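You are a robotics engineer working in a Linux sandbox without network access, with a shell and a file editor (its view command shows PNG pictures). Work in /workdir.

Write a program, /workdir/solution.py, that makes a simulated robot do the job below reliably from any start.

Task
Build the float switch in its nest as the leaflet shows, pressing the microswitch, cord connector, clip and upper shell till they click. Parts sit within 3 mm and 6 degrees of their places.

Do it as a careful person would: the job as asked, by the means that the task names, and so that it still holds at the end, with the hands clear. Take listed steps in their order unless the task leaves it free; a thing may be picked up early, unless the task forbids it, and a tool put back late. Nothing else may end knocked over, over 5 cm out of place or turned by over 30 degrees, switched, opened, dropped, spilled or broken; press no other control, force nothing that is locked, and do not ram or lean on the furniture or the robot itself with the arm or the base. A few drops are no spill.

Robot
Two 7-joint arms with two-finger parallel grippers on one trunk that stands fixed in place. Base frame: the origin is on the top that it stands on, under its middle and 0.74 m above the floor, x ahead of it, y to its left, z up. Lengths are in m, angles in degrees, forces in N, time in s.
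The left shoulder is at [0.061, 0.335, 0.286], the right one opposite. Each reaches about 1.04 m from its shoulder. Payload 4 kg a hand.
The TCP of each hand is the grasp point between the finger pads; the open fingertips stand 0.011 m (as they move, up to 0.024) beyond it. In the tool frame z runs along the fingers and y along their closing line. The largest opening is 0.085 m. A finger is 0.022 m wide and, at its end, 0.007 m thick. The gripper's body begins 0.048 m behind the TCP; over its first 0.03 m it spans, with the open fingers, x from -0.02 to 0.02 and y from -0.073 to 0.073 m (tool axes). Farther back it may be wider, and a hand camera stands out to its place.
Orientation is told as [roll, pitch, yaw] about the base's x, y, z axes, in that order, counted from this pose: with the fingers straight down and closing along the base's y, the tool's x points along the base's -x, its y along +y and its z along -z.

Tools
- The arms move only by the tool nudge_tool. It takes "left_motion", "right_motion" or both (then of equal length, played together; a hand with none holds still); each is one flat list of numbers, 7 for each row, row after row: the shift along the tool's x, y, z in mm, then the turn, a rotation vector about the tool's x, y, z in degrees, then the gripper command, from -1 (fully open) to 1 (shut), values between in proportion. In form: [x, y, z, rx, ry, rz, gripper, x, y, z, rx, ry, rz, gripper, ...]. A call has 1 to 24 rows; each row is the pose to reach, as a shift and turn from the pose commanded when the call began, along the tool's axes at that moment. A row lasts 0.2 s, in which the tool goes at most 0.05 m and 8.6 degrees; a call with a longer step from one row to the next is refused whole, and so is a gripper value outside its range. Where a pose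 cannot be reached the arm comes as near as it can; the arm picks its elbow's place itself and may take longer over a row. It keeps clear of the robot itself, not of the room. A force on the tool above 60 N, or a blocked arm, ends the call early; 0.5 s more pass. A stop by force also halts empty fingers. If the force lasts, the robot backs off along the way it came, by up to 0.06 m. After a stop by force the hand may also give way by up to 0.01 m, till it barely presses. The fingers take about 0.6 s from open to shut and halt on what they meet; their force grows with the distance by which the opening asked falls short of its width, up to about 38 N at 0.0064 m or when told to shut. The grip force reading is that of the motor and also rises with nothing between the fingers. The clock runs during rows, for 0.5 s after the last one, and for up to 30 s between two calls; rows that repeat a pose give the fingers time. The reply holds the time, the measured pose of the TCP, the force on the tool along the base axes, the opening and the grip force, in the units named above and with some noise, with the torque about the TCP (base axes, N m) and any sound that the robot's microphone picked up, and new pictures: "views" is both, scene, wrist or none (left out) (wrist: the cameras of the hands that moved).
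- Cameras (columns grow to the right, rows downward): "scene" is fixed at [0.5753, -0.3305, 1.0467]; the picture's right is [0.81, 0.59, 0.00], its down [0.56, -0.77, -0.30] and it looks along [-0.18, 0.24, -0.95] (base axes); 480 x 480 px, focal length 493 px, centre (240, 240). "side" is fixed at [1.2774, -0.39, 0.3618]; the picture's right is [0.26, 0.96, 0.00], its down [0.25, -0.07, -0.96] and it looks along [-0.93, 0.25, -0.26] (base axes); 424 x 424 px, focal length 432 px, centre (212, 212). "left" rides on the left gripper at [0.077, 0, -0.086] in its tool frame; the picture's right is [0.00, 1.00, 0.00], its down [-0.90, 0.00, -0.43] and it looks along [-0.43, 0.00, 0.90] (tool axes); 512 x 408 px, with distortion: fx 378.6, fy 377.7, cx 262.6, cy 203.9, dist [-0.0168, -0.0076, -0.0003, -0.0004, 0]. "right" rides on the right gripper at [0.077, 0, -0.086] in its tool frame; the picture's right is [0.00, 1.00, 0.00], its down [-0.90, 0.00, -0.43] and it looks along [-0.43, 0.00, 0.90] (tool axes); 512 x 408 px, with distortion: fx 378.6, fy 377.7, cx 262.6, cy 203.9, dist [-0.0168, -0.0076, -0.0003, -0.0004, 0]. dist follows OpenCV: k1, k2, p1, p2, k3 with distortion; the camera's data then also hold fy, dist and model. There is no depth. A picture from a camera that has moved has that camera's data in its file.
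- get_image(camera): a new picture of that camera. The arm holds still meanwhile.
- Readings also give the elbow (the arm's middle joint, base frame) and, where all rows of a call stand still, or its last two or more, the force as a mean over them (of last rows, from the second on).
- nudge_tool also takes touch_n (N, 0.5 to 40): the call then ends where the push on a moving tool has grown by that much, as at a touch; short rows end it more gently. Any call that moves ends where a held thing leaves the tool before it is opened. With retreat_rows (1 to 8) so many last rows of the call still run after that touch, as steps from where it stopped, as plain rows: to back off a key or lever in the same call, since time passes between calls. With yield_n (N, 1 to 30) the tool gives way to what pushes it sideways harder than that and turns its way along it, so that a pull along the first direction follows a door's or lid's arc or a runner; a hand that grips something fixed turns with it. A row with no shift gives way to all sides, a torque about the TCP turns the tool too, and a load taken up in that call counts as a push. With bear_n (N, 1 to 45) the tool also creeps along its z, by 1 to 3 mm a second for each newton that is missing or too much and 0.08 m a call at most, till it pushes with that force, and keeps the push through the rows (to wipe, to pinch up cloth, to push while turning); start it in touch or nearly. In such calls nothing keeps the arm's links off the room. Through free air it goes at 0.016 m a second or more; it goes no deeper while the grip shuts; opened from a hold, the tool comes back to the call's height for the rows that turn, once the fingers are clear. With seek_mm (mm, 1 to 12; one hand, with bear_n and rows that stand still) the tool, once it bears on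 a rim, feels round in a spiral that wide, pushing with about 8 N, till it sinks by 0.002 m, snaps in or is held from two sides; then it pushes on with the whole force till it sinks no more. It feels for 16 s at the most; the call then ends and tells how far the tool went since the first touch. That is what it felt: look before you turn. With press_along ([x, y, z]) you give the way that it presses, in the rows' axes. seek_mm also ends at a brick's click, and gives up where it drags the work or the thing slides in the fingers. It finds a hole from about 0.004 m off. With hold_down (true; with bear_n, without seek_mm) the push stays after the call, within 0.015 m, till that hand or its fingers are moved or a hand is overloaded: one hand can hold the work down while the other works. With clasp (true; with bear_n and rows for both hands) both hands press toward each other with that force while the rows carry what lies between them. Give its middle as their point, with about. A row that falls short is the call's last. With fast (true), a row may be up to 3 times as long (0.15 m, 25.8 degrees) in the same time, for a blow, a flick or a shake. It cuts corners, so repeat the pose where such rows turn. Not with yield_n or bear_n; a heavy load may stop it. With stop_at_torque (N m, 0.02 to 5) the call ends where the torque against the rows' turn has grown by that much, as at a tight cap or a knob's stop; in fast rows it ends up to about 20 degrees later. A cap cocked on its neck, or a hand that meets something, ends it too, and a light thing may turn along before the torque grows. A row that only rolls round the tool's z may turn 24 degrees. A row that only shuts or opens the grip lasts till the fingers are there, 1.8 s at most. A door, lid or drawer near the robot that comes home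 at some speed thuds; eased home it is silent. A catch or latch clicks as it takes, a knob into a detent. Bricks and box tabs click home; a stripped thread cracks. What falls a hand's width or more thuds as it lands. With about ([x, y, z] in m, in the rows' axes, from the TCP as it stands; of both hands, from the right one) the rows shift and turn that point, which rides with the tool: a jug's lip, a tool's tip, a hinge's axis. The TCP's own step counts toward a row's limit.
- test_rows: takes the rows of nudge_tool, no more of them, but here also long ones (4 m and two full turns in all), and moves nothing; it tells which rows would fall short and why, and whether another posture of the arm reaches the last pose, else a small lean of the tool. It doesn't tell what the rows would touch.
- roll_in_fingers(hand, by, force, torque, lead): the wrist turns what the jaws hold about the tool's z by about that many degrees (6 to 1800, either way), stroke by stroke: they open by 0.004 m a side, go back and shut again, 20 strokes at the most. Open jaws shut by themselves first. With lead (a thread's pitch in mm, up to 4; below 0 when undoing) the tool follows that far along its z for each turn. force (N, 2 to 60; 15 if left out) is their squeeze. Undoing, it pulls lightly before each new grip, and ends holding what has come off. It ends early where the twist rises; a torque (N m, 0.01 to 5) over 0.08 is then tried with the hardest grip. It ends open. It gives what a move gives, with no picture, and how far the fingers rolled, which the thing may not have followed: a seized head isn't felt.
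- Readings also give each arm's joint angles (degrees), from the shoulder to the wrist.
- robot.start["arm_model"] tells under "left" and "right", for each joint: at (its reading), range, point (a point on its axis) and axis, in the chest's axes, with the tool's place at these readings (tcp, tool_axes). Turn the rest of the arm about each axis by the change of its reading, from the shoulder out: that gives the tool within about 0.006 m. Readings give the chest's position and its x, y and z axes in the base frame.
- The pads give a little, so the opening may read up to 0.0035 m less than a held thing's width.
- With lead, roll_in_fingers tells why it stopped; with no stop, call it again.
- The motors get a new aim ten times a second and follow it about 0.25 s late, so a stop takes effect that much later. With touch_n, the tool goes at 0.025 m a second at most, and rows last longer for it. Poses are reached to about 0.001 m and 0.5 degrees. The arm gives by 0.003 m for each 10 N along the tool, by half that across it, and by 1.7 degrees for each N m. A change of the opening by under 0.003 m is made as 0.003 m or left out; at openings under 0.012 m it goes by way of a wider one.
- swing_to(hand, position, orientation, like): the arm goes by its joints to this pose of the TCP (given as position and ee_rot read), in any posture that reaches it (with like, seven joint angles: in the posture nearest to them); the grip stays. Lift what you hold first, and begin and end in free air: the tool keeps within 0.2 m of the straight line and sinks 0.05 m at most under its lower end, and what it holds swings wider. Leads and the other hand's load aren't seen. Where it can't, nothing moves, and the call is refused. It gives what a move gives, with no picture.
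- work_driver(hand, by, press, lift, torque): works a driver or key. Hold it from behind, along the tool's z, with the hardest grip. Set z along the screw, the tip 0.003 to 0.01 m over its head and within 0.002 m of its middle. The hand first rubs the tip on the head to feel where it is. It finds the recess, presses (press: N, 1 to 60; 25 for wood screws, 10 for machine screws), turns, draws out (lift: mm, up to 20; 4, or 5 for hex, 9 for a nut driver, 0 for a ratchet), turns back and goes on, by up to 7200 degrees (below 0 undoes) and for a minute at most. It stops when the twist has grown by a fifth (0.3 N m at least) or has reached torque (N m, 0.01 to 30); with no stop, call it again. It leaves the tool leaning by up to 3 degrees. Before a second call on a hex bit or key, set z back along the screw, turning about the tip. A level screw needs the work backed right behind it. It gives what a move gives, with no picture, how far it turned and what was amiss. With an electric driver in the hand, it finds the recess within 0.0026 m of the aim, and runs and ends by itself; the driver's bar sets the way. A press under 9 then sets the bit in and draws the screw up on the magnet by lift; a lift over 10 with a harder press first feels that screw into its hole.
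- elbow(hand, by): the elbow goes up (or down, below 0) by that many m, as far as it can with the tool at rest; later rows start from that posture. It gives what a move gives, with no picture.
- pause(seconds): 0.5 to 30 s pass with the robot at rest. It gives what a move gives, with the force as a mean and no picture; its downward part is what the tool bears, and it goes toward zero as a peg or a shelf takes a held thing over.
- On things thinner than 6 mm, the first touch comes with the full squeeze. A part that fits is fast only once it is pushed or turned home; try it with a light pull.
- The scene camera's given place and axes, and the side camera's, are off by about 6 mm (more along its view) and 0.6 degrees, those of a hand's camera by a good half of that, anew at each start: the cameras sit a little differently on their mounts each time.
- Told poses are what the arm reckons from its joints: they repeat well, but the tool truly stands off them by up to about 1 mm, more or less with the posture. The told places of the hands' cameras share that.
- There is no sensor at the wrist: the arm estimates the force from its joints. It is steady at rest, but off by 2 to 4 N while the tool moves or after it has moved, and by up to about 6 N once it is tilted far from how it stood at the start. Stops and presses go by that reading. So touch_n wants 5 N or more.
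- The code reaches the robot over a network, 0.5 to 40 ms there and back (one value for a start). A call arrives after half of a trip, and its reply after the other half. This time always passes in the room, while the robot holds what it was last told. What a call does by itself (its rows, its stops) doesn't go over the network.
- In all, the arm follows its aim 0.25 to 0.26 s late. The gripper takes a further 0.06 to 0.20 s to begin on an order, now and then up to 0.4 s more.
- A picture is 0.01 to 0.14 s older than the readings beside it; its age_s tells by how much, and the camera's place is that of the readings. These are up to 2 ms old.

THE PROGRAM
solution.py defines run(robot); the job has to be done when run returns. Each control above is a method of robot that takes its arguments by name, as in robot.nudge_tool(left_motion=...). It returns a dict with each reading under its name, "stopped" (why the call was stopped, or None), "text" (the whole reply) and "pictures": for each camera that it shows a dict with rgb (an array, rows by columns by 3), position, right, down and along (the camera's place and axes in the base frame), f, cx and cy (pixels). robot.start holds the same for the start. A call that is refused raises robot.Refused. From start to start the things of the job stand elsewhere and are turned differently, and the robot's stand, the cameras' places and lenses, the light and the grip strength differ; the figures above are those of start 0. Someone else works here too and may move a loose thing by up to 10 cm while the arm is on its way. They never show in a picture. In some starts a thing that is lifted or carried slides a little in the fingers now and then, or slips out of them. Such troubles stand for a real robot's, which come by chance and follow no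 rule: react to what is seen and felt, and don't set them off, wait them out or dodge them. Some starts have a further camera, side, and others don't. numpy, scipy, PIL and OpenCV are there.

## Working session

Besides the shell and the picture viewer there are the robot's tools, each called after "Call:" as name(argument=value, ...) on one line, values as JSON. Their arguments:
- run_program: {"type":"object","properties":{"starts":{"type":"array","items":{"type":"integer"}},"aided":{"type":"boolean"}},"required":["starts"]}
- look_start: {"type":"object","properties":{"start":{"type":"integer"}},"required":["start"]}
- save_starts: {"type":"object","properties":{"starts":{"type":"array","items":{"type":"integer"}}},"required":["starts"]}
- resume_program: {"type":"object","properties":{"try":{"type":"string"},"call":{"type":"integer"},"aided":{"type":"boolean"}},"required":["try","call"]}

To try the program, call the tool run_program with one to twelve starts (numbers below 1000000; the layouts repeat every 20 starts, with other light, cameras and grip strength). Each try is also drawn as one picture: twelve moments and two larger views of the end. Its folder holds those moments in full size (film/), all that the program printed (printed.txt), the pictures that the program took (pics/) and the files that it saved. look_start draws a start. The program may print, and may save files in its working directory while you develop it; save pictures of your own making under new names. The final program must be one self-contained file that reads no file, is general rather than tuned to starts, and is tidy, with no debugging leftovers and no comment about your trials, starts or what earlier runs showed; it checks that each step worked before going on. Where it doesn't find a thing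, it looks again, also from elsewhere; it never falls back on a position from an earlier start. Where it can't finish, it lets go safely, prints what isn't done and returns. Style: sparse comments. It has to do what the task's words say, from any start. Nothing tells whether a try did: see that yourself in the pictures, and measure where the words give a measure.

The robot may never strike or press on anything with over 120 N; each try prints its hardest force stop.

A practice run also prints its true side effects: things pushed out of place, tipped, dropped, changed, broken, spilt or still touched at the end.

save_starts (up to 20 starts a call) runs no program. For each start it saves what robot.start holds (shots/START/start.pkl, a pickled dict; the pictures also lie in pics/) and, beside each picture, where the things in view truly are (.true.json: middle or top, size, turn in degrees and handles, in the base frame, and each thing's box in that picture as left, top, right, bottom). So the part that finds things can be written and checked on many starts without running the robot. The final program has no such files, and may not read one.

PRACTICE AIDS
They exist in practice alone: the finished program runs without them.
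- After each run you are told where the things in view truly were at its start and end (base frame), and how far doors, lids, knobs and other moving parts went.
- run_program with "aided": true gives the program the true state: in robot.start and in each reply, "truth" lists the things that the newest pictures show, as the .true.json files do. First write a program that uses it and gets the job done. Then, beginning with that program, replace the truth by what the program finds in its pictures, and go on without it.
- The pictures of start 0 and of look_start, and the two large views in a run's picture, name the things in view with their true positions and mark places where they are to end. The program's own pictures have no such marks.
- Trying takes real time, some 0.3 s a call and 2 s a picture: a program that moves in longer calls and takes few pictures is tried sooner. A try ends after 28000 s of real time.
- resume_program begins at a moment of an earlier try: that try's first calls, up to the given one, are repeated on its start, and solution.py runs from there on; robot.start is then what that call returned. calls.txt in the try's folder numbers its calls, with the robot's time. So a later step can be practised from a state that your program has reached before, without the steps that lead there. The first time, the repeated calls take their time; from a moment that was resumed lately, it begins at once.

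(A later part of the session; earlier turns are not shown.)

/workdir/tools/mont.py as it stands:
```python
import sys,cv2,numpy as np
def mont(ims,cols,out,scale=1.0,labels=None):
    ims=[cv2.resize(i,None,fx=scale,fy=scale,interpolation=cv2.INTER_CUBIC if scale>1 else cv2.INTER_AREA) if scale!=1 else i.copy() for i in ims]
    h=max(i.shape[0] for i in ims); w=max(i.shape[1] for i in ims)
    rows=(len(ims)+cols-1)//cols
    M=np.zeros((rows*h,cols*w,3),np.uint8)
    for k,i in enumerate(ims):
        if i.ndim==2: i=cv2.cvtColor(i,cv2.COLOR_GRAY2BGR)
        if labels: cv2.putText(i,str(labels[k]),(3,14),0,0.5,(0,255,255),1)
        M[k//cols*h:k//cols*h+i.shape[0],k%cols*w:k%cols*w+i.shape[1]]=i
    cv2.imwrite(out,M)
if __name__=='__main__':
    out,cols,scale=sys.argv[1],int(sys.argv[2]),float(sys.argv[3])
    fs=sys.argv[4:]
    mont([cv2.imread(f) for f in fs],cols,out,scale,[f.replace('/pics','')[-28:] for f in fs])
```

```bash
mkdir -p /workdir/src; cd /workdir; cat > src/10_head.py <<'E'
"""Builds the float switch in its nest, in the leaflet's order.

Parts are found by colour, measured by fitting edge models to the hand cameras'
pictures, measured again in the fingers, set in and, where they snap, pressed
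till the microphone reports the click.
"""
import itertools
import math

import cv2
import numpy as np
from scipy import ndimage
from scipy.spatial.transform import Rotation

MM = 0.001
UP = np.array([0.0, 0.0, 1.0])


class Trouble(Exception):
    """A step went wrong in a way that another attempt may mend."""


# ---------------------------------------------------------------- geometry

def frame(R=np.eye(3), p=(0, 0, 0)):
    T = np.eye(4)
    T[:3, :3], T[:3, 3] = R, p
    return T


def shift(x=0.0, y=0.0, z=0.0):
    return frame(p=(x, y, z))


def turn(x=0.0, y=0.0, z=0.0):
    return frame(Rotation.from_euler('xyz', [x, y, z], degrees=True).as_matrix())


def inv(T):
    return frame(T[:3, :3].T, -T[:3, :3].T @ T[:3, 3])


def apply(T, pts):
    return np.asarray(pts) @ T[:3, :3].T + T[:3, 3]


def twist(v):
    return frame(Rotation.from_rotvec(v[3:]).as_matrix(), v[:3])


def rotvec(T):
    return Rotation.from_matrix(T[:3, :3]).as_rotvec(degrees=True)


def heading(T):
    return math.degrees(math.atan2(T[1, 0], T[0, 0]))


def lean(T):
    return math.degrees(math.acos(np.clip(T[2, 2], -1, 1)))


def wrap(a):
    return (a + 180) % 360 - 180


def unit(v):
    return v / np.maximum(np.linalg.norm(v, axis=-1, keepdims=True), 1e-12)


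DOWN = frame(np.diag([-1.0, 1.0, -1.0]))

E
cat > src/40_arm.py <<'E'
# ---------------------------------------------------------------- arms

def hand_spheres(opening):
    """Spheres (x, y, z, radius in the tool frame) that cover the gripper and its cameras."""
    half = opening / 2
    rows = [(0, 0, -0.125, 0.045), (0, 0, -0.08, 0.043), (0.077, 0, -0.092, 0.028), (0.05, 0, -0.12, 0.025),
            (0.05, 0.025, -0.165, 0.032), (0.05, -0.025, -0.165, 0.032), (-0.05, 0, -0.11, 0.028)]
    for s in (-1, 1):
        rows += [(0, s * (half + 0.005), 0.005, 0.013), (0, s * (half + 0.012), -0.02, 0.017),
                 (0, s * (half * 0.5 + 0.033), -0.055, 0.022)]
    return np.array(rows)


MAST = np.array([(0, 0, 0.03, 0.06), (0.055, 0, 0.09, 0.04), (-0.08, 0, 0.1, 0.05), (-0.1, 0, 0.72, 0.11)]
                + [(-0.005 - 0.2 * z, 0, z, 0.035) for z in np.arange(0.1, 0.7, 0.04)])


def gap(a, b):
    """Least distance between two sets of spheres."""
    return (np.linalg.norm(a[:, None, :3] - b[None, :, :3], axis=2) - a[:, None, 3] - b[None, :, 3]).min()


class Chain:
    """Kinematics of one arm in the base frame."""

    def __init__(self, start, side):
        m = start['arm_model'][side]
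        chest = frame(np.array(start['chest axes'], float).T, start['chest position'])
        self.mirror = 1 if side == 'right' else -1
        self.at = np.array(m['at'], float)
        self.low, self.high = np.array(m['range'], float).T
        self.point = apply(chest, m['point'])
        self.axis = unit(np.array(m['axis'], float) @ chest[:3, :3].T)
        self.tool = chest @ frame(Rotation.from_matrix(np.array(m['tool_axes']).T).as_matrix(), m['tcp'])
        self.K = np.array([np.cross(np.eye(3), a) for a in self.axis])
        self.K2 = self.K @ self.K
        self.foot = self.point[0, :2]

    def forward(self, q):
        a = np.radians(q - self.at)[:, None, None]
        steps = np.eye(3) + np.sin(a) * self.K + (1 - np.cos(a)) * self.K2
        R, t = np.eye(3), np.zeros(3)
        pts, axes = np.empty((7, 3)), np.empty((7, 3))
        for i in range(7):
            pts[i], axes[i] = R @ self.point[i] + t, R @ self.axis[i]
            R = R @ steps[i]
            t = pts[i] - R @ self.point[i]
        return frame(R, t) @ self.tool, pts, axes

    def solve(self, T, swivel=0.0, seed=None):
        """Elbow-up joint angles for a tool pose, with the third joint at swivel; None if out of reach."""
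        wrist = T[:3, 3] - 0.3095 * T[:3, 2]
        out = wrist - [*self.foot, self.point[1, 2]]
        span = np.linalg.norm(out)
        if not 0.247 < span < 0.728:
            return None
        if seed is None:
            j1 = self.mirror * math.degrees(math.atan2(out[1], out[0]))
            j4 = 180 - math.degrees(math.acos((0.2758 - span ** 2) / 0.2645))
            j2 = math.degrees(math.acos(out[2] / span) - math.acos((0.0783 + span ** 2) / (0.8416 * span)))
            j7 = wrap(self.mirror * heading(T) - j1)
            seed = [j1, j2, 0, j4, 0, 180 - j2 - j4, j7]
        q = np.array(seed, float)
        free = np.arange(7) != 2
        for _ in range(60):
            q[2] += np.clip(swivel - q[2], -10, 10)
            now, pts, axes = self.forward(q)
            e = np.r_[T[:3, 3] - now[:3, 3], 0.3 * np.radians(rotvec(T @ inv(now)))]
            if np.linalg.norm(e) < 1e-4 and q[2] == swivel:
                q[6] = wrap(q[6])
                return q if self.within(q) else None
            J = np.vstack([np.cross(axes, now[:3, 3] - pts).T, 0.3 * axes.T])[:, free]
            dq = J.T @ np.linalg.solve(J @ J.T + 2e-5 * np.eye(6), e)
            q[free] += np.degrees(dq * min(1, 0.3 / np.abs(dq).max()))
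        return None

    def within(self, q):
        margin = np.array([5, 5, 5, 1, 5, 3, 8])
        return bool(np.all(q > self.low + margin) and np.all(q < self.high - margin))

    def spheres(self, q, opening=0.085):
        """Spheres over the base, the links and the hand, and the tool's pose."""
        T, pts, _ = self.forward(q)
        base = np.array([(*self.foot, z, 0.055) for z in np.arange(0.03, 0.32, 0.045)])
        links = [np.c_[np.linspace(pts[a], pts[b], n)[1:], np.full(n - 1, r)]
                 for a, b, n, r in ((1, 3, 9, 0.058), (3, 5, 8, 0.053), (5, 6, 5, 0.046))]
        hand = hand_spheres(opening)
        hand[:, :3] = apply(T, hand[:, :3])
        return base, np.vstack(links), hand, T


class Arm:
    """One arm: its readings, straight moves of the tool and planned swings."""

    def __init__(self, cell, side):
        self.cell, self.side = cell, side
        self.chain = Chain(cell.robot.start, side)
        self.grip = -1.0
        self.mount = np.eye(4)

    def read(self, key):
        return np.array(self.cell.last[f'{self.side}_{key}'], float)

    @property
    def pose(self):
        return shift(*self.read('position')) @ turn(*self.read('ee_rot')) @ DOWN

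    @property
    def joints(self):
        return self.read('joint angles')

    @property
    def width(self):
        return float(self.read('width'))

    @property
    def other(self):
        return next(a for a in self.cell.arms if a is not self)

    def rows(self, steps, **options):
        """Plays poses given in the tool's present frame."""
        flat = [float(v) for D in steps for v in (*D[:3, 3] / MM, *rotvec(D), self.grip)]
        return self.cell.call('nudge_tool', **{f'{self.side}_motion': flat}, **options)

    def step(self, D, pace=0.03, hold=0, **options):
        v = np.r_[D[:3, 3], np.radians(rotvec(D))]
        n = max(1, math.ceil(np.linalg.norm(v[:3]) / pace), math.ceil(np.linalg.norm(v[3:]) / 0.12))
        n = min(n, 24 - hold)
        return self.rows([twist(v * i / n) for i in range(1, n + 1)] + [D] * hold, **options)

    def line(self, T, **options):
        return self.step(inv(self.pose) @ T, **options)

    def rise(self, by, **options):
        return self.line(shift(z=by) @ self.pose, **options)

    def clearance(self, q, opening=0.085, others=None):
        """Least distance of the arm in a posture from the room, the mast and the other arm."""
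        base, links, hand, _ = self.chain.spheres(q, opening)
        body = np.vstack([links, hand])
        others = self.other.joints if others is None else others
        fixed = np.vstack([MAST, *self.other.chain.spheres(others)[:3]])
        return min(gap(body, fixed), gap(hand, base), self.cell.room_gap(body))

    def path_clear(self, a, b, floor, opening, need):
        n = max(2, int(np.abs(b - a)[:6].max() / 3), int(abs(b[6] - a[6]) / 12))
        for q in np.linspace(a, b, n + 1)[1:]:
            if self.chain.forward(q)[0][2, 3] < floor or self.clearance(q, opening) < need:
                return False
        return True

    def level_path(self, a, b):
        """Postures between two others that keep the tool's height as on a straight line."""
        za, zb = (self.chain.forward(q)[0][2, 3] for q in (a, b))
        mid = (a + b) / 2
        T = self.chain.forward(mid)[0]
        sag = T[2, 3] - (za + zb) / 2
        if abs(sag) < 0.006 + 0.15 * abs(za - zb) or max(abs(a[2]), abs(b[2])) > 50:
            return [b]
        q = self.chain.solve(shift(z=-sag) @ T, mid[2], mid)
        return [b] if q is None else self.level_path(a, q) + self.level_path(q, b)

    def route(self, goal, opening):
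        start = self.joints
        ends = [self.chain.forward(q)[0] for q in (start, goal)]
        floor = min(T[2, 3] for T in ends) - 0.012
        need = min(0.012, self.clearance(start, opening) - 0.003, self.clearance(goal, opening) - 0.003)

        def through(vias):
            path = [start]
            for q in [*vias, goal]:
                path += self.level_path(path[-1], q)
            ok = all(self.path_clear(a, b, floor, opening, need) for a, b in zip(path, path[1:]))
            return path[1:] if ok else None

        path = through([])
        if path:
            return path
        rng = np.random.default_rng(0)
        for trial in range(400):
            spread = 0.04 + trial * 0.0008
            vias = []
            for share in ([rng.uniform(0.2, 0.8)] if trial % 3 == 0 else [rng.uniform(0, 0.3), rng.uniform(0.7, 1)]):
                q = start + share * (goal - start)
                p = self.chain.forward(q)[0][:3, 3] + rng.normal(size=3) * spread * [1, 1, 0]
                p[2] = max(p[2], floor + 0.012) + max(0, rng.normal() * (spread - 0.06))
                via = self.chain.solve(shift(*p) @ DOWN @ turn(z=180), float(np.clip(q[2], -40, 40)))
                if via is None:
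                    via = self.chain.solve(shift(*p) @ DOWN @ turn(z=90), float(np.clip(q[2], -40, 40)))
                if via is not None:
                    via[6] = (start[6] if share < 0.3 else goal[6]) if len(vias) or share < 0.3 else q[6]
                    vias.append(via)
            if vias and all(self.clearance(q, opening) > need for q in vias):
                path = through(vias)
                if path:
                    return path
        raise Trouble(f'no free way for the {self.side} arm')

    def swing(self, goal, watch=None):
        for q in self.route(goal, max(self.width, 0.03)):
            T = self.chain.forward(q)[0]
            rpy = Rotation.from_matrix((T @ DOWN)[:3, :3]).as_euler('xyz', degrees=True)
            self.cell.call('swing_to', hand=self.side, position=T[:3, 3].tolist(), orientation=rpy.tolist(),
                           like=q.tolist())
            if watch:
                watch()

    def posture(self, poses, opening=0.085, need=0.008, others=None):
        """Joint angles for the first pose, with an elbow that suits all of the poses, and a cost."""
        for swivel in (0, 20, -20, 40, -40):
            qs = []
            for T in poses:
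                q = self.chain.solve(T, swivel, qs[-1] if qs else None)
                if q is None or (qs and abs(q[6] - qs[-1][6]) > 90):
                    break
                qs.append(q)
            else:
                room = min(self.clearance(q, opening, others) for q in qs)
                if room > need:
                    return qs[0], abs(swivel) / 40 + max(0, 0.04 - room) / 0.02
        return None, math.inf

    @property
    def rest(self):
        return np.array([30.0 if self.side == 'left' else -55.0, -6, 0, 66, 0, 108, 0])

    def park(self):
        goal = self.rest
        goal[6] = np.clip(self.joints[6], -150, 150)
        if np.abs(self.chain.forward(goal)[0][:3, 3] - self.pose[:3, 3]).max() > 0.02:
            self.swing(goal)

E
cat > /tmp/main.py <<'E'
import pickle
class Cell:
    def __init__(self, robot):
        self.robot = robot; self.last = robot.start
        self.arms = [Arm(self, 'right'), Arm(self, 'left')]
        t = {t['name']: t for t in robot.start['truth']}['leaflet']
        self.leaflet = shift(*t['centre'][:2], 0) @ turn(z=t['yaw']) @ shift(y=-0.0965)
    def call(self, name, **a):
        self.last = getattr(self.robot, name)(**a)
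        if self.last['stopped']: print('STOP', self.last['stopped'])
        return self.last
    def room_gap(self, s):
        u, v, z = apply(inv(self.leaflet), s[:, :3]).T
        d = np.max([z * 0.451 - v * 0.892, z - 0.265, np.abs(u) - 0.21], axis=0)
        return (d - s[:, 3]).min()
CAM = frame(np.array([[0, 1, 0], [-0.903, 0, -0.43], [-0.43, 0, 0.903]]).T, (0.077, 0, -0.086))
def run(robot):
    np.set_printoptions(precision=4, suppress=True, linewidth=150)
    c = Cell(robot); A, L = c.arms
    L.rise(0.1); L.park()
    T = {t['name']: t for t in robot.start['truth']}
    T['nest'] = dict(centre=NEST, yaw=0)
    log = []
    for name in ['nest', 'lower shell', 'ball cage', 'microswitch', 'cord connector', 'striker', 'cage clip', 'upper shell']:
        big = name in ('upper shell', 'lower shell')
        dist = 0.22 if name == 'nest' else 0.155 if big else 0.135
        todo = [(0, y, dist) for y in (0, 45, 90, 135, 180, 225, 270, 315)] + [(25.5, y, dist) for y in (10, 190)] + [(-40, y, dist + 0.025) for y in (0, 90, 180, 270)]
        if name == 'nest': todo += [(0, y, 0.16) for y in (0, 90, 180, 270)]
        done = 0
        while todo:
            for t in c.last.get('truth', []): T[t['name']] = t
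            opts = []
            for k, (pitch, y, d) in enumerate(todo):
                R = turn(0, pitch, y + T[name]['yaw']) @ DOWN
                P = shift(*T[name]['centre']) @ R @ frame(CAM[:3, :3]) @ shift(z=-d, y=0.008) @ inv(CAM)
                H = shift(z=0.05) @ P
                q, cost = A.posture([H, P])
                if q is not None: opts.append((np.abs(q - A.joints).max(), k, q, P))
            if not opts: print('skip', name, todo); break
            _, k, q, P = min(opts, key=lambda o: o[0])
            A.swing(q)
            o = A.line(P, hold=2, views='wrist')
            log.append((name, todo.pop(k), o))
            A.rise(0.05)
        print(name, c.last['time'])
    pickle.dump(log, open('log.pkl', 'wb'))
E
python3 - <<'E'
import pickle,numpy as np
def hit(s,u,v,z):
    p=pickle.load(open(f'/workdir/shots/{s}/start.pkl','rb'))['pictures']['scene']
    d=p['along']+p['right']*(u-p['cx'])/p['f']+p['down']*(v-p['cy'])/p['f']
    return np.round(p['position']+d*(z-p['position'][2])/d[2],3)
C={0:(258,268),1:(221,227),2:(273,237),3:(272,247),4:(275,297),5:(250,205),6:(247,244),7:(232,211),8:(213,242),9:(310,263),10:(248,201),11:(227,233),12:(233,226),13:(277,251),14:(236,234),15:(214,280),17:(236,293),18:(281,233),19:(277,272)}
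for s,(u,v) in C.items():
    p=hit(s,u,v,0.008); print(s,p,np.round(np.hypot(p[0]-.06,p[1]+.333),3),np.round(np.hypot(p[0]-.06,p[1]-.333),3))
E
(cat src/10_head.py src/40_arm.py; echo "NEST=[0.44,-0.05,0.008]"; cat /tmp/main.py) > solution.py
```

```text
0 [ 0.453 -0.096  0.008] 0.459 0.582
1 [ 0.446 -0.099  0.008] 0.451 0.579
2 [ 0.52  -0.04   0.008] 0.545 0.592
3 [ 0.509 -0.043  0.008] 0.535 0.586
4 [ 0.513 -0.065  0.008] 0.526 0.603
5 [ 0.289 -0.283  0.008] 0.234 0.657
6 [ 0.511 -0.043  0.008] 0.536 0.587
7 [ 0.303 -0.053  0.008] 0.371 0.456
8 [ 0.305 -0.051  0.008] 0.374 0.456
9 [ 0.519 -0.053  0.008] 0.538 0.6
10 [ 0.465 -0.063  0.008] 0.487 0.566
11 [ 0.39  -0.055  0.008] 0.431 0.509
12 [ 0.288 -0.152  0.008] 0.291 0.536
13 [ 0.462 -0.049  0.008] 0.492 0.555
14 [ 0.509 -0.054  0.008] 0.529 0.593
15 [ 0.213 -0.215  0.008] 0.193 0.569
17 [ 0.419 -0.112  0.008] 0.422 0.572
18 [ 0.298 -0.157  0.008] 0.296 0.545
19 [ 0.519 -0.106  0.008] 0.512 0.635
```

```bash
cd /workdir; (cat src/10_head.py src/40_arm.py; echo "NEST=[0.453,-0.096,0.008]"; cat /tmp/main.py) > solution.py; cp /tmp/main.py tools/collect.py
```

```text
(no output)
```

Call:
run_program(starts=[0], aided=true)

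```text
start 0: the program ran to its end; ended at 572 s after 319 calls; force stops 0; side effects: none; picture: runs/005_start0/film.png
truly, at the start (base frame, m): lower shell middle [0.15, 0.067, 0.009], turned -81.0 degrees; ball cage middle [0.26, -0.038, 0.008], turned 13.0 degrees; striker middle [0.405, -0.215, 0.01], turned -114.0 degrees; steel ball middle [0.501, -0.2, 0.01], turned -26.0 degrees; microswitch middle [0.28, -0.171, 0.005], turned 154.0 degrees; cord connector middle [0.424, 0.046, 0.008], turned -91.0 degrees; cage clip middle [0.721, -0.03, 0.008], turned 28.0 degrees; upper shell middle [0.514, -0.35, 0.014], turned -64.0 degrees; leaflet middle [0.433, 0.254, 0.133], turned -5.0 degrees
truly, at the end (base frame, m): lower shell middle [0.15, 0.067, 0.009], turned -81.0 degrees; ball cage middle [0.26, -0.038, 0.008], turned 13.0 degrees; striker middle [0.405, -0.215, 0.01], turned -114.0 degrees; steel ball middle [0.501, -0.2, 0.01], turned -26.0 degrees; microswitch middle [0.28, -0.171, 0.005], turned 154.0 degrees; cord connector middle [0.424, 0.046, 0.008], turned -91.0 degrees; cage clip middle [0.721, -0.03, 0.008], turned 28.0 degrees; upper shell middle [0.514, -0.35, 0.014], turned -64.0 degrees
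skip nest [(-40, 180, 0.245)]
nest 98.5
skip lower shell [(0, 0, 0.155), (0, 225, 0.155), (25.5, 10, 0.155), (25.5, 190, 0.155), (-40, 0, 0.18), (-40, 90, 0.18), (-40, 180, 0.18)]
lower shell 149.3
skip ball cage [(25.5, 190, 0.135), (-40, 0, 0.16)]
ball cage 216.3
skip microswitch [(25.5, 10, 0.135), (-40, 270, 0.16)]
microswitch 286.7
skip cord connector [(25.5, 190, 0.135), (-40, 0, 0.16)]
cord connector 362.5
striker 448.4
skip cage clip [(0, 0, 0.135), (0, 45, 0.135), (0, 90, 0.135), (0, 270, 0.135), (0, 315, 0.135), (25.5, 10, 0.135), (-40, 90, 0.16), (-40, 180, 0.16), (-40, 270, 0.16)]
cage clip 483.0
upper shell 572.2
```

```bash
cd /workdir; cat > tools/crop.py <<'E'
import pickle,sys,cv2,numpy as np
sys.path.insert(0,'/workdir/tools')
from mont import mont
log=pickle.load(open('runs/005_start0/log.pkl','rb'))
g=lambda im:(255*(im/255.)**0.7).astype(np.uint8)
def show(name,sel,half,scale,cols,out):
    L=[(t,o) for n,t,o in log if n==name]
    print(name,[t[:2] for t,o in L])
    L=[(t,o) for t,o in L if t[:2] in sel] if sel else L
    ims=[g(cv2.cvtColor(o['pictures']['right']['rgb'],cv2.COLOR_RGB2BGR)[max(0,185-half[1]):185+half[1],262-half[0]:262+half[0]]) for t,o in L]
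    mont(ims,cols,out,scale,[t[:2] for t,o in L])
if __name__=='__main__':
    show('lower shell',[(0,45),(0,90),(0,135),(0,180),(0,270),(-40,270)],(140,140),2.3,3,'view/a.png')
    show('cord connector',[(0,0),(0,45),(0,90),(0,180),(25.5,10),(-40,90),(-40,180),(-40,270)],(60,60),3.5,4,'view/b.png')
E
python3 tools/crop.py
```

```text
lower shell [(0, 90), (0, 45), (0, 135), (0, 315), (-40, 270), (0, 270), (0, 180)]
cord connector [(0, 180), (0, 225), (0, 270), (0, 315), (0, 0), (0, 45), (0, 90), (0, 135), (25.5, 10), (-40, 90), (-40, 270), (-40, 180)]
```

View /workdir/view/a.png

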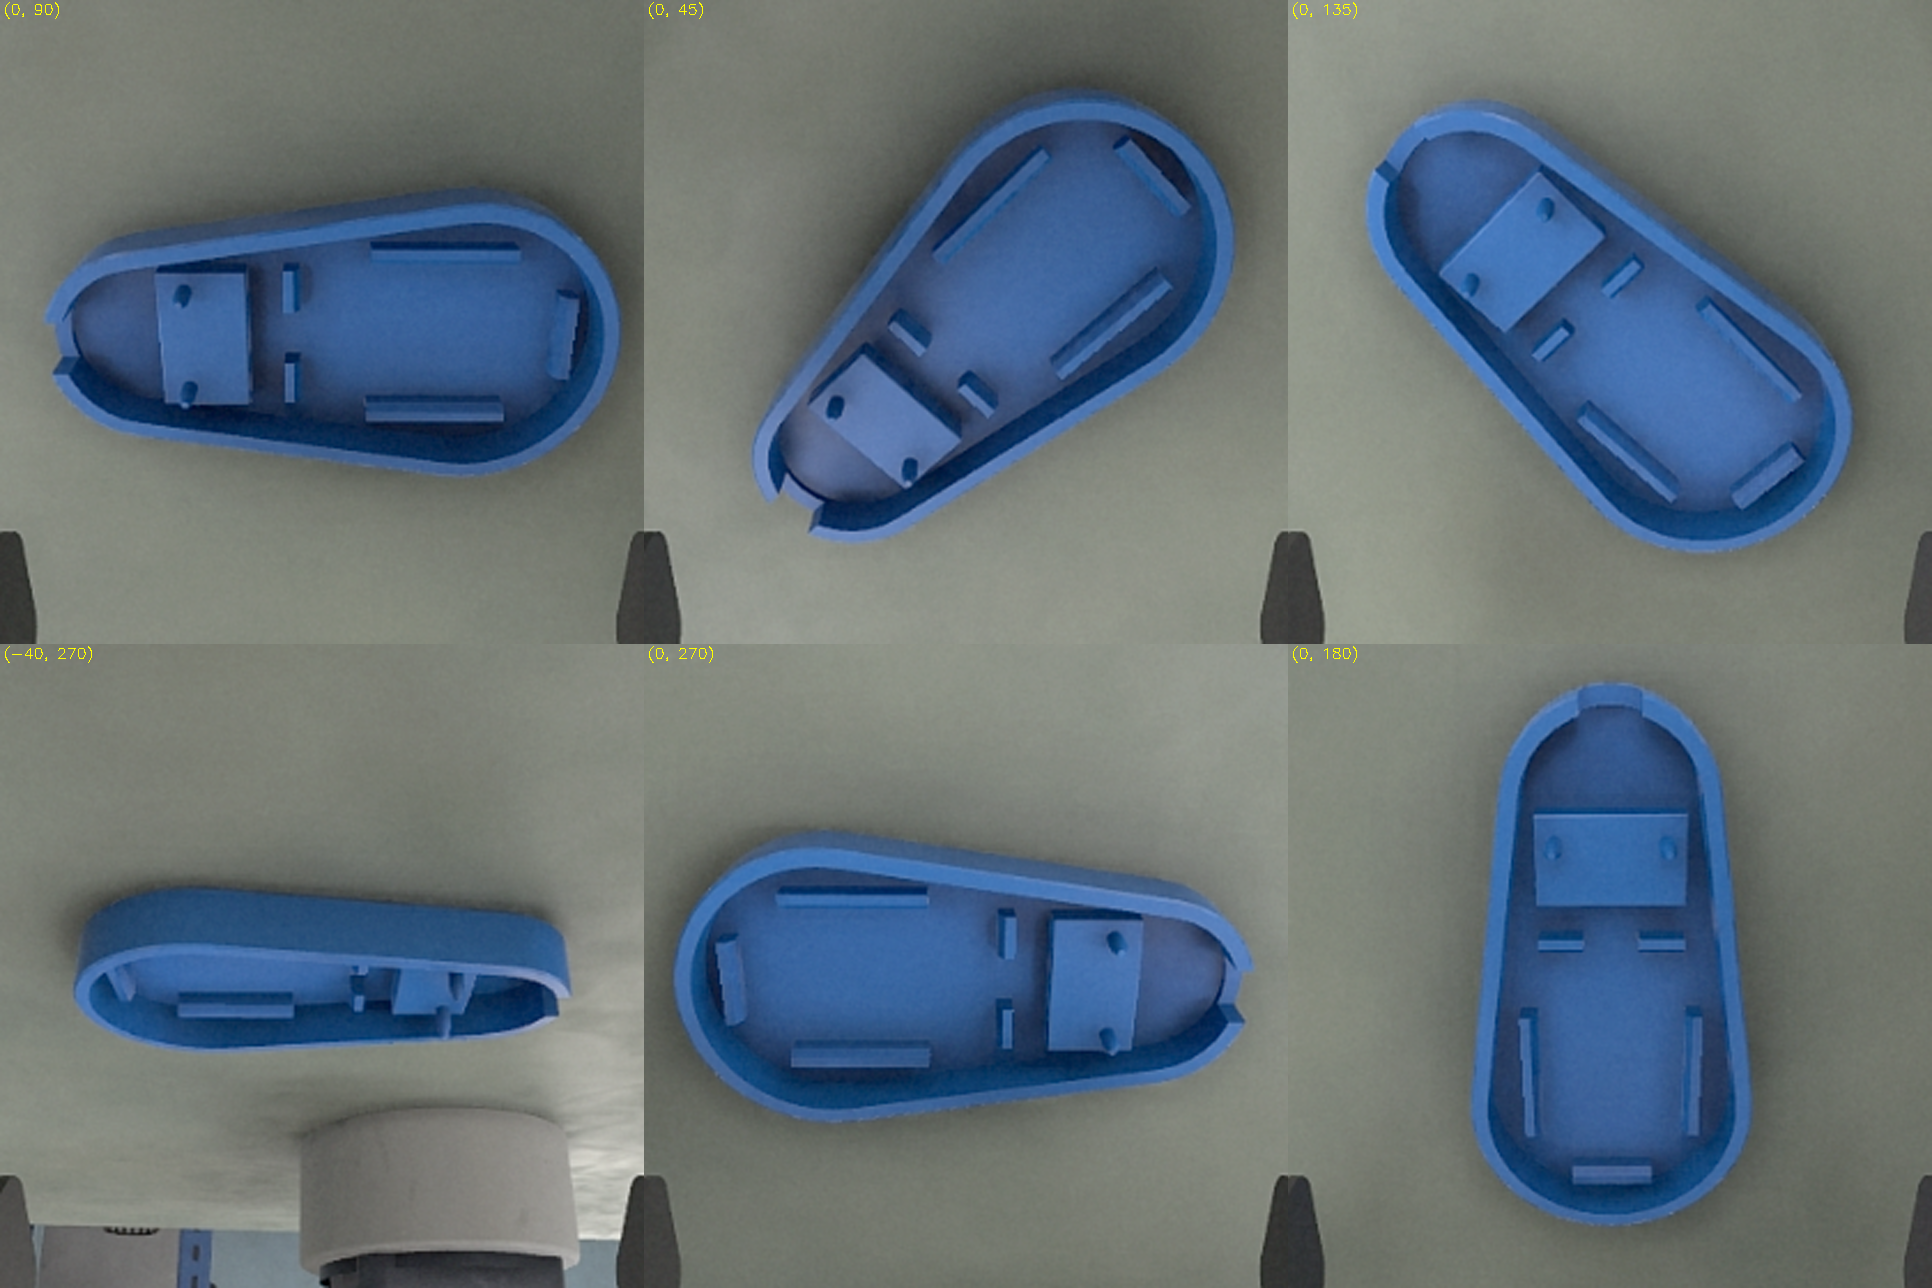

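View /workdir/view/b.png

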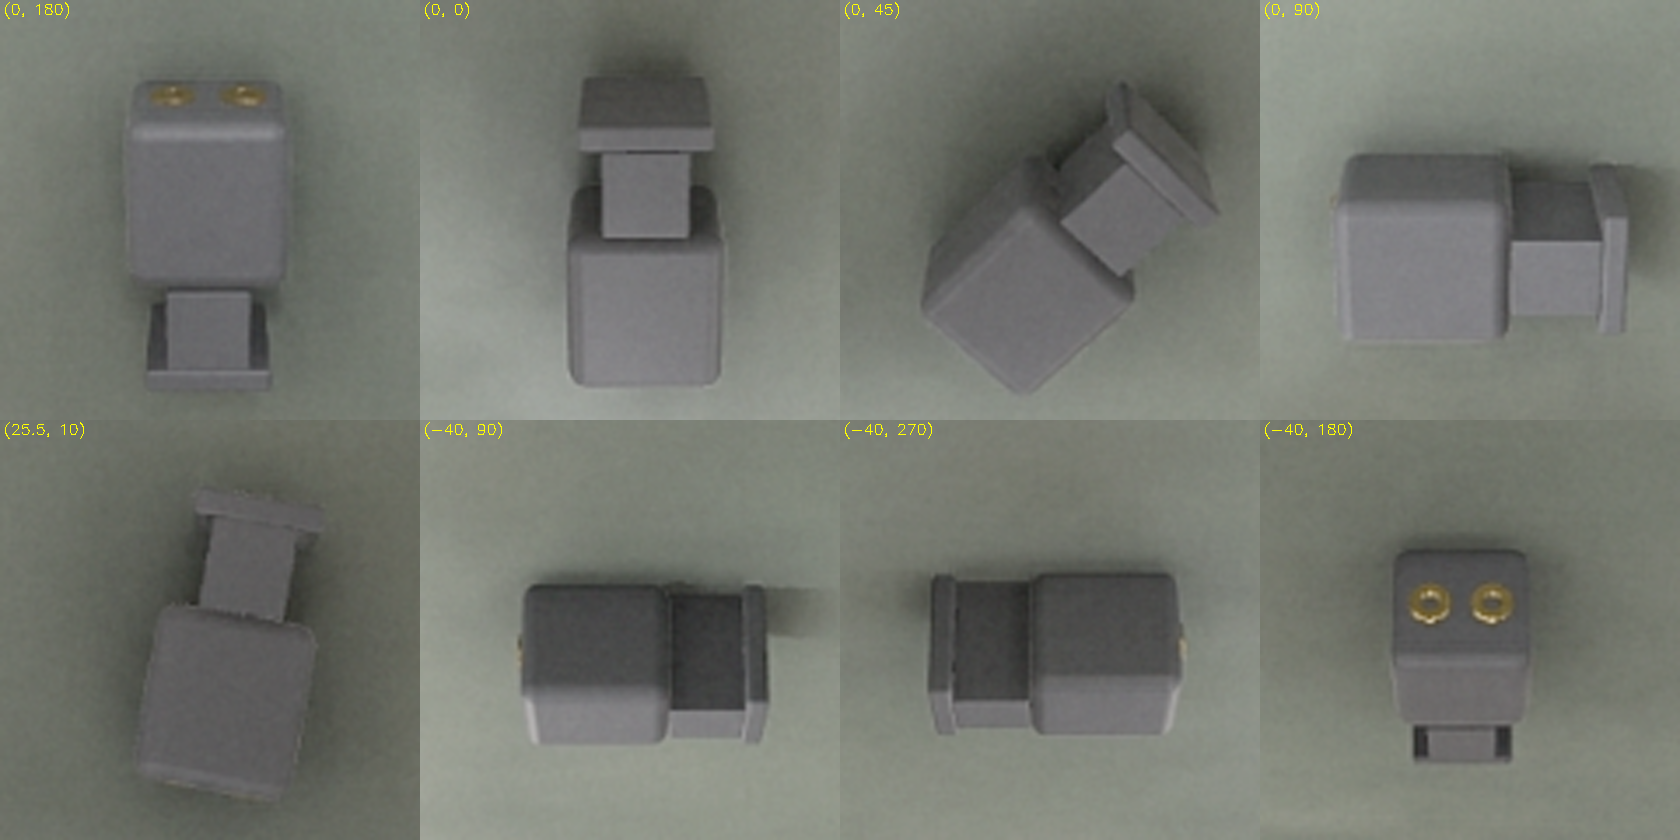

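```bash
cd /workdir; python3 - <<'E'
import sys; sys.path.insert(0,'tools')
from crop import *
show('ball cage',[(0,0),(0,45),(0,90),(0,180),(25.5,10),(-40,90),(-40,180),(-40,270)],(80,80),2.6,4,'view/a.png')
show('cage clip',None,(90,90),2.8,3,'view/b.png')
show('nest',[(0,45),(25.5,10),(-40,90),(-40,0)],(170,150),1.4,4,'view/c.png')
show('upper shell',[(0,45),(25.5,10),(-40,90),(-40,180)],(170,150),1.4,4,'view/d.png')
cv2.imwrite('view/c.png',np.vstack([cv2.imread('view/c.png'),cv2.imread('view/d.png')]))
E
```

```text
ball cage [(0, 45), (0, 90), (0, 135), (0, 180), (0, 225), (0, 270), (0, 315), (0, 0), (25.5, 10), (-40, 270), (-40, 180), (-40, 90)]
cage clip [(25.5, 190), (0, 180), (0, 225), (0, 135), (-40, 0)]
nest [(0, 45), (0, 90), (0, 90), (0, 135), (25.5, 190), (0, 180), (0, 180), (0, 225), (0, 270), (0, 270), (0, 315), (0, 0), (0, 0), (25.5, 10), (-40, 270), (-40, 90), (-40, 0)]
upper shell [(0, 180), (-40, 180), (0, 225), (0, 270), (0, 315), (0, 0), (25.5, 10), (0, 45), (-40, 0), (-40, 270), (-40, 90), (0, 135), (0, 90), (25.5, 190)]
```

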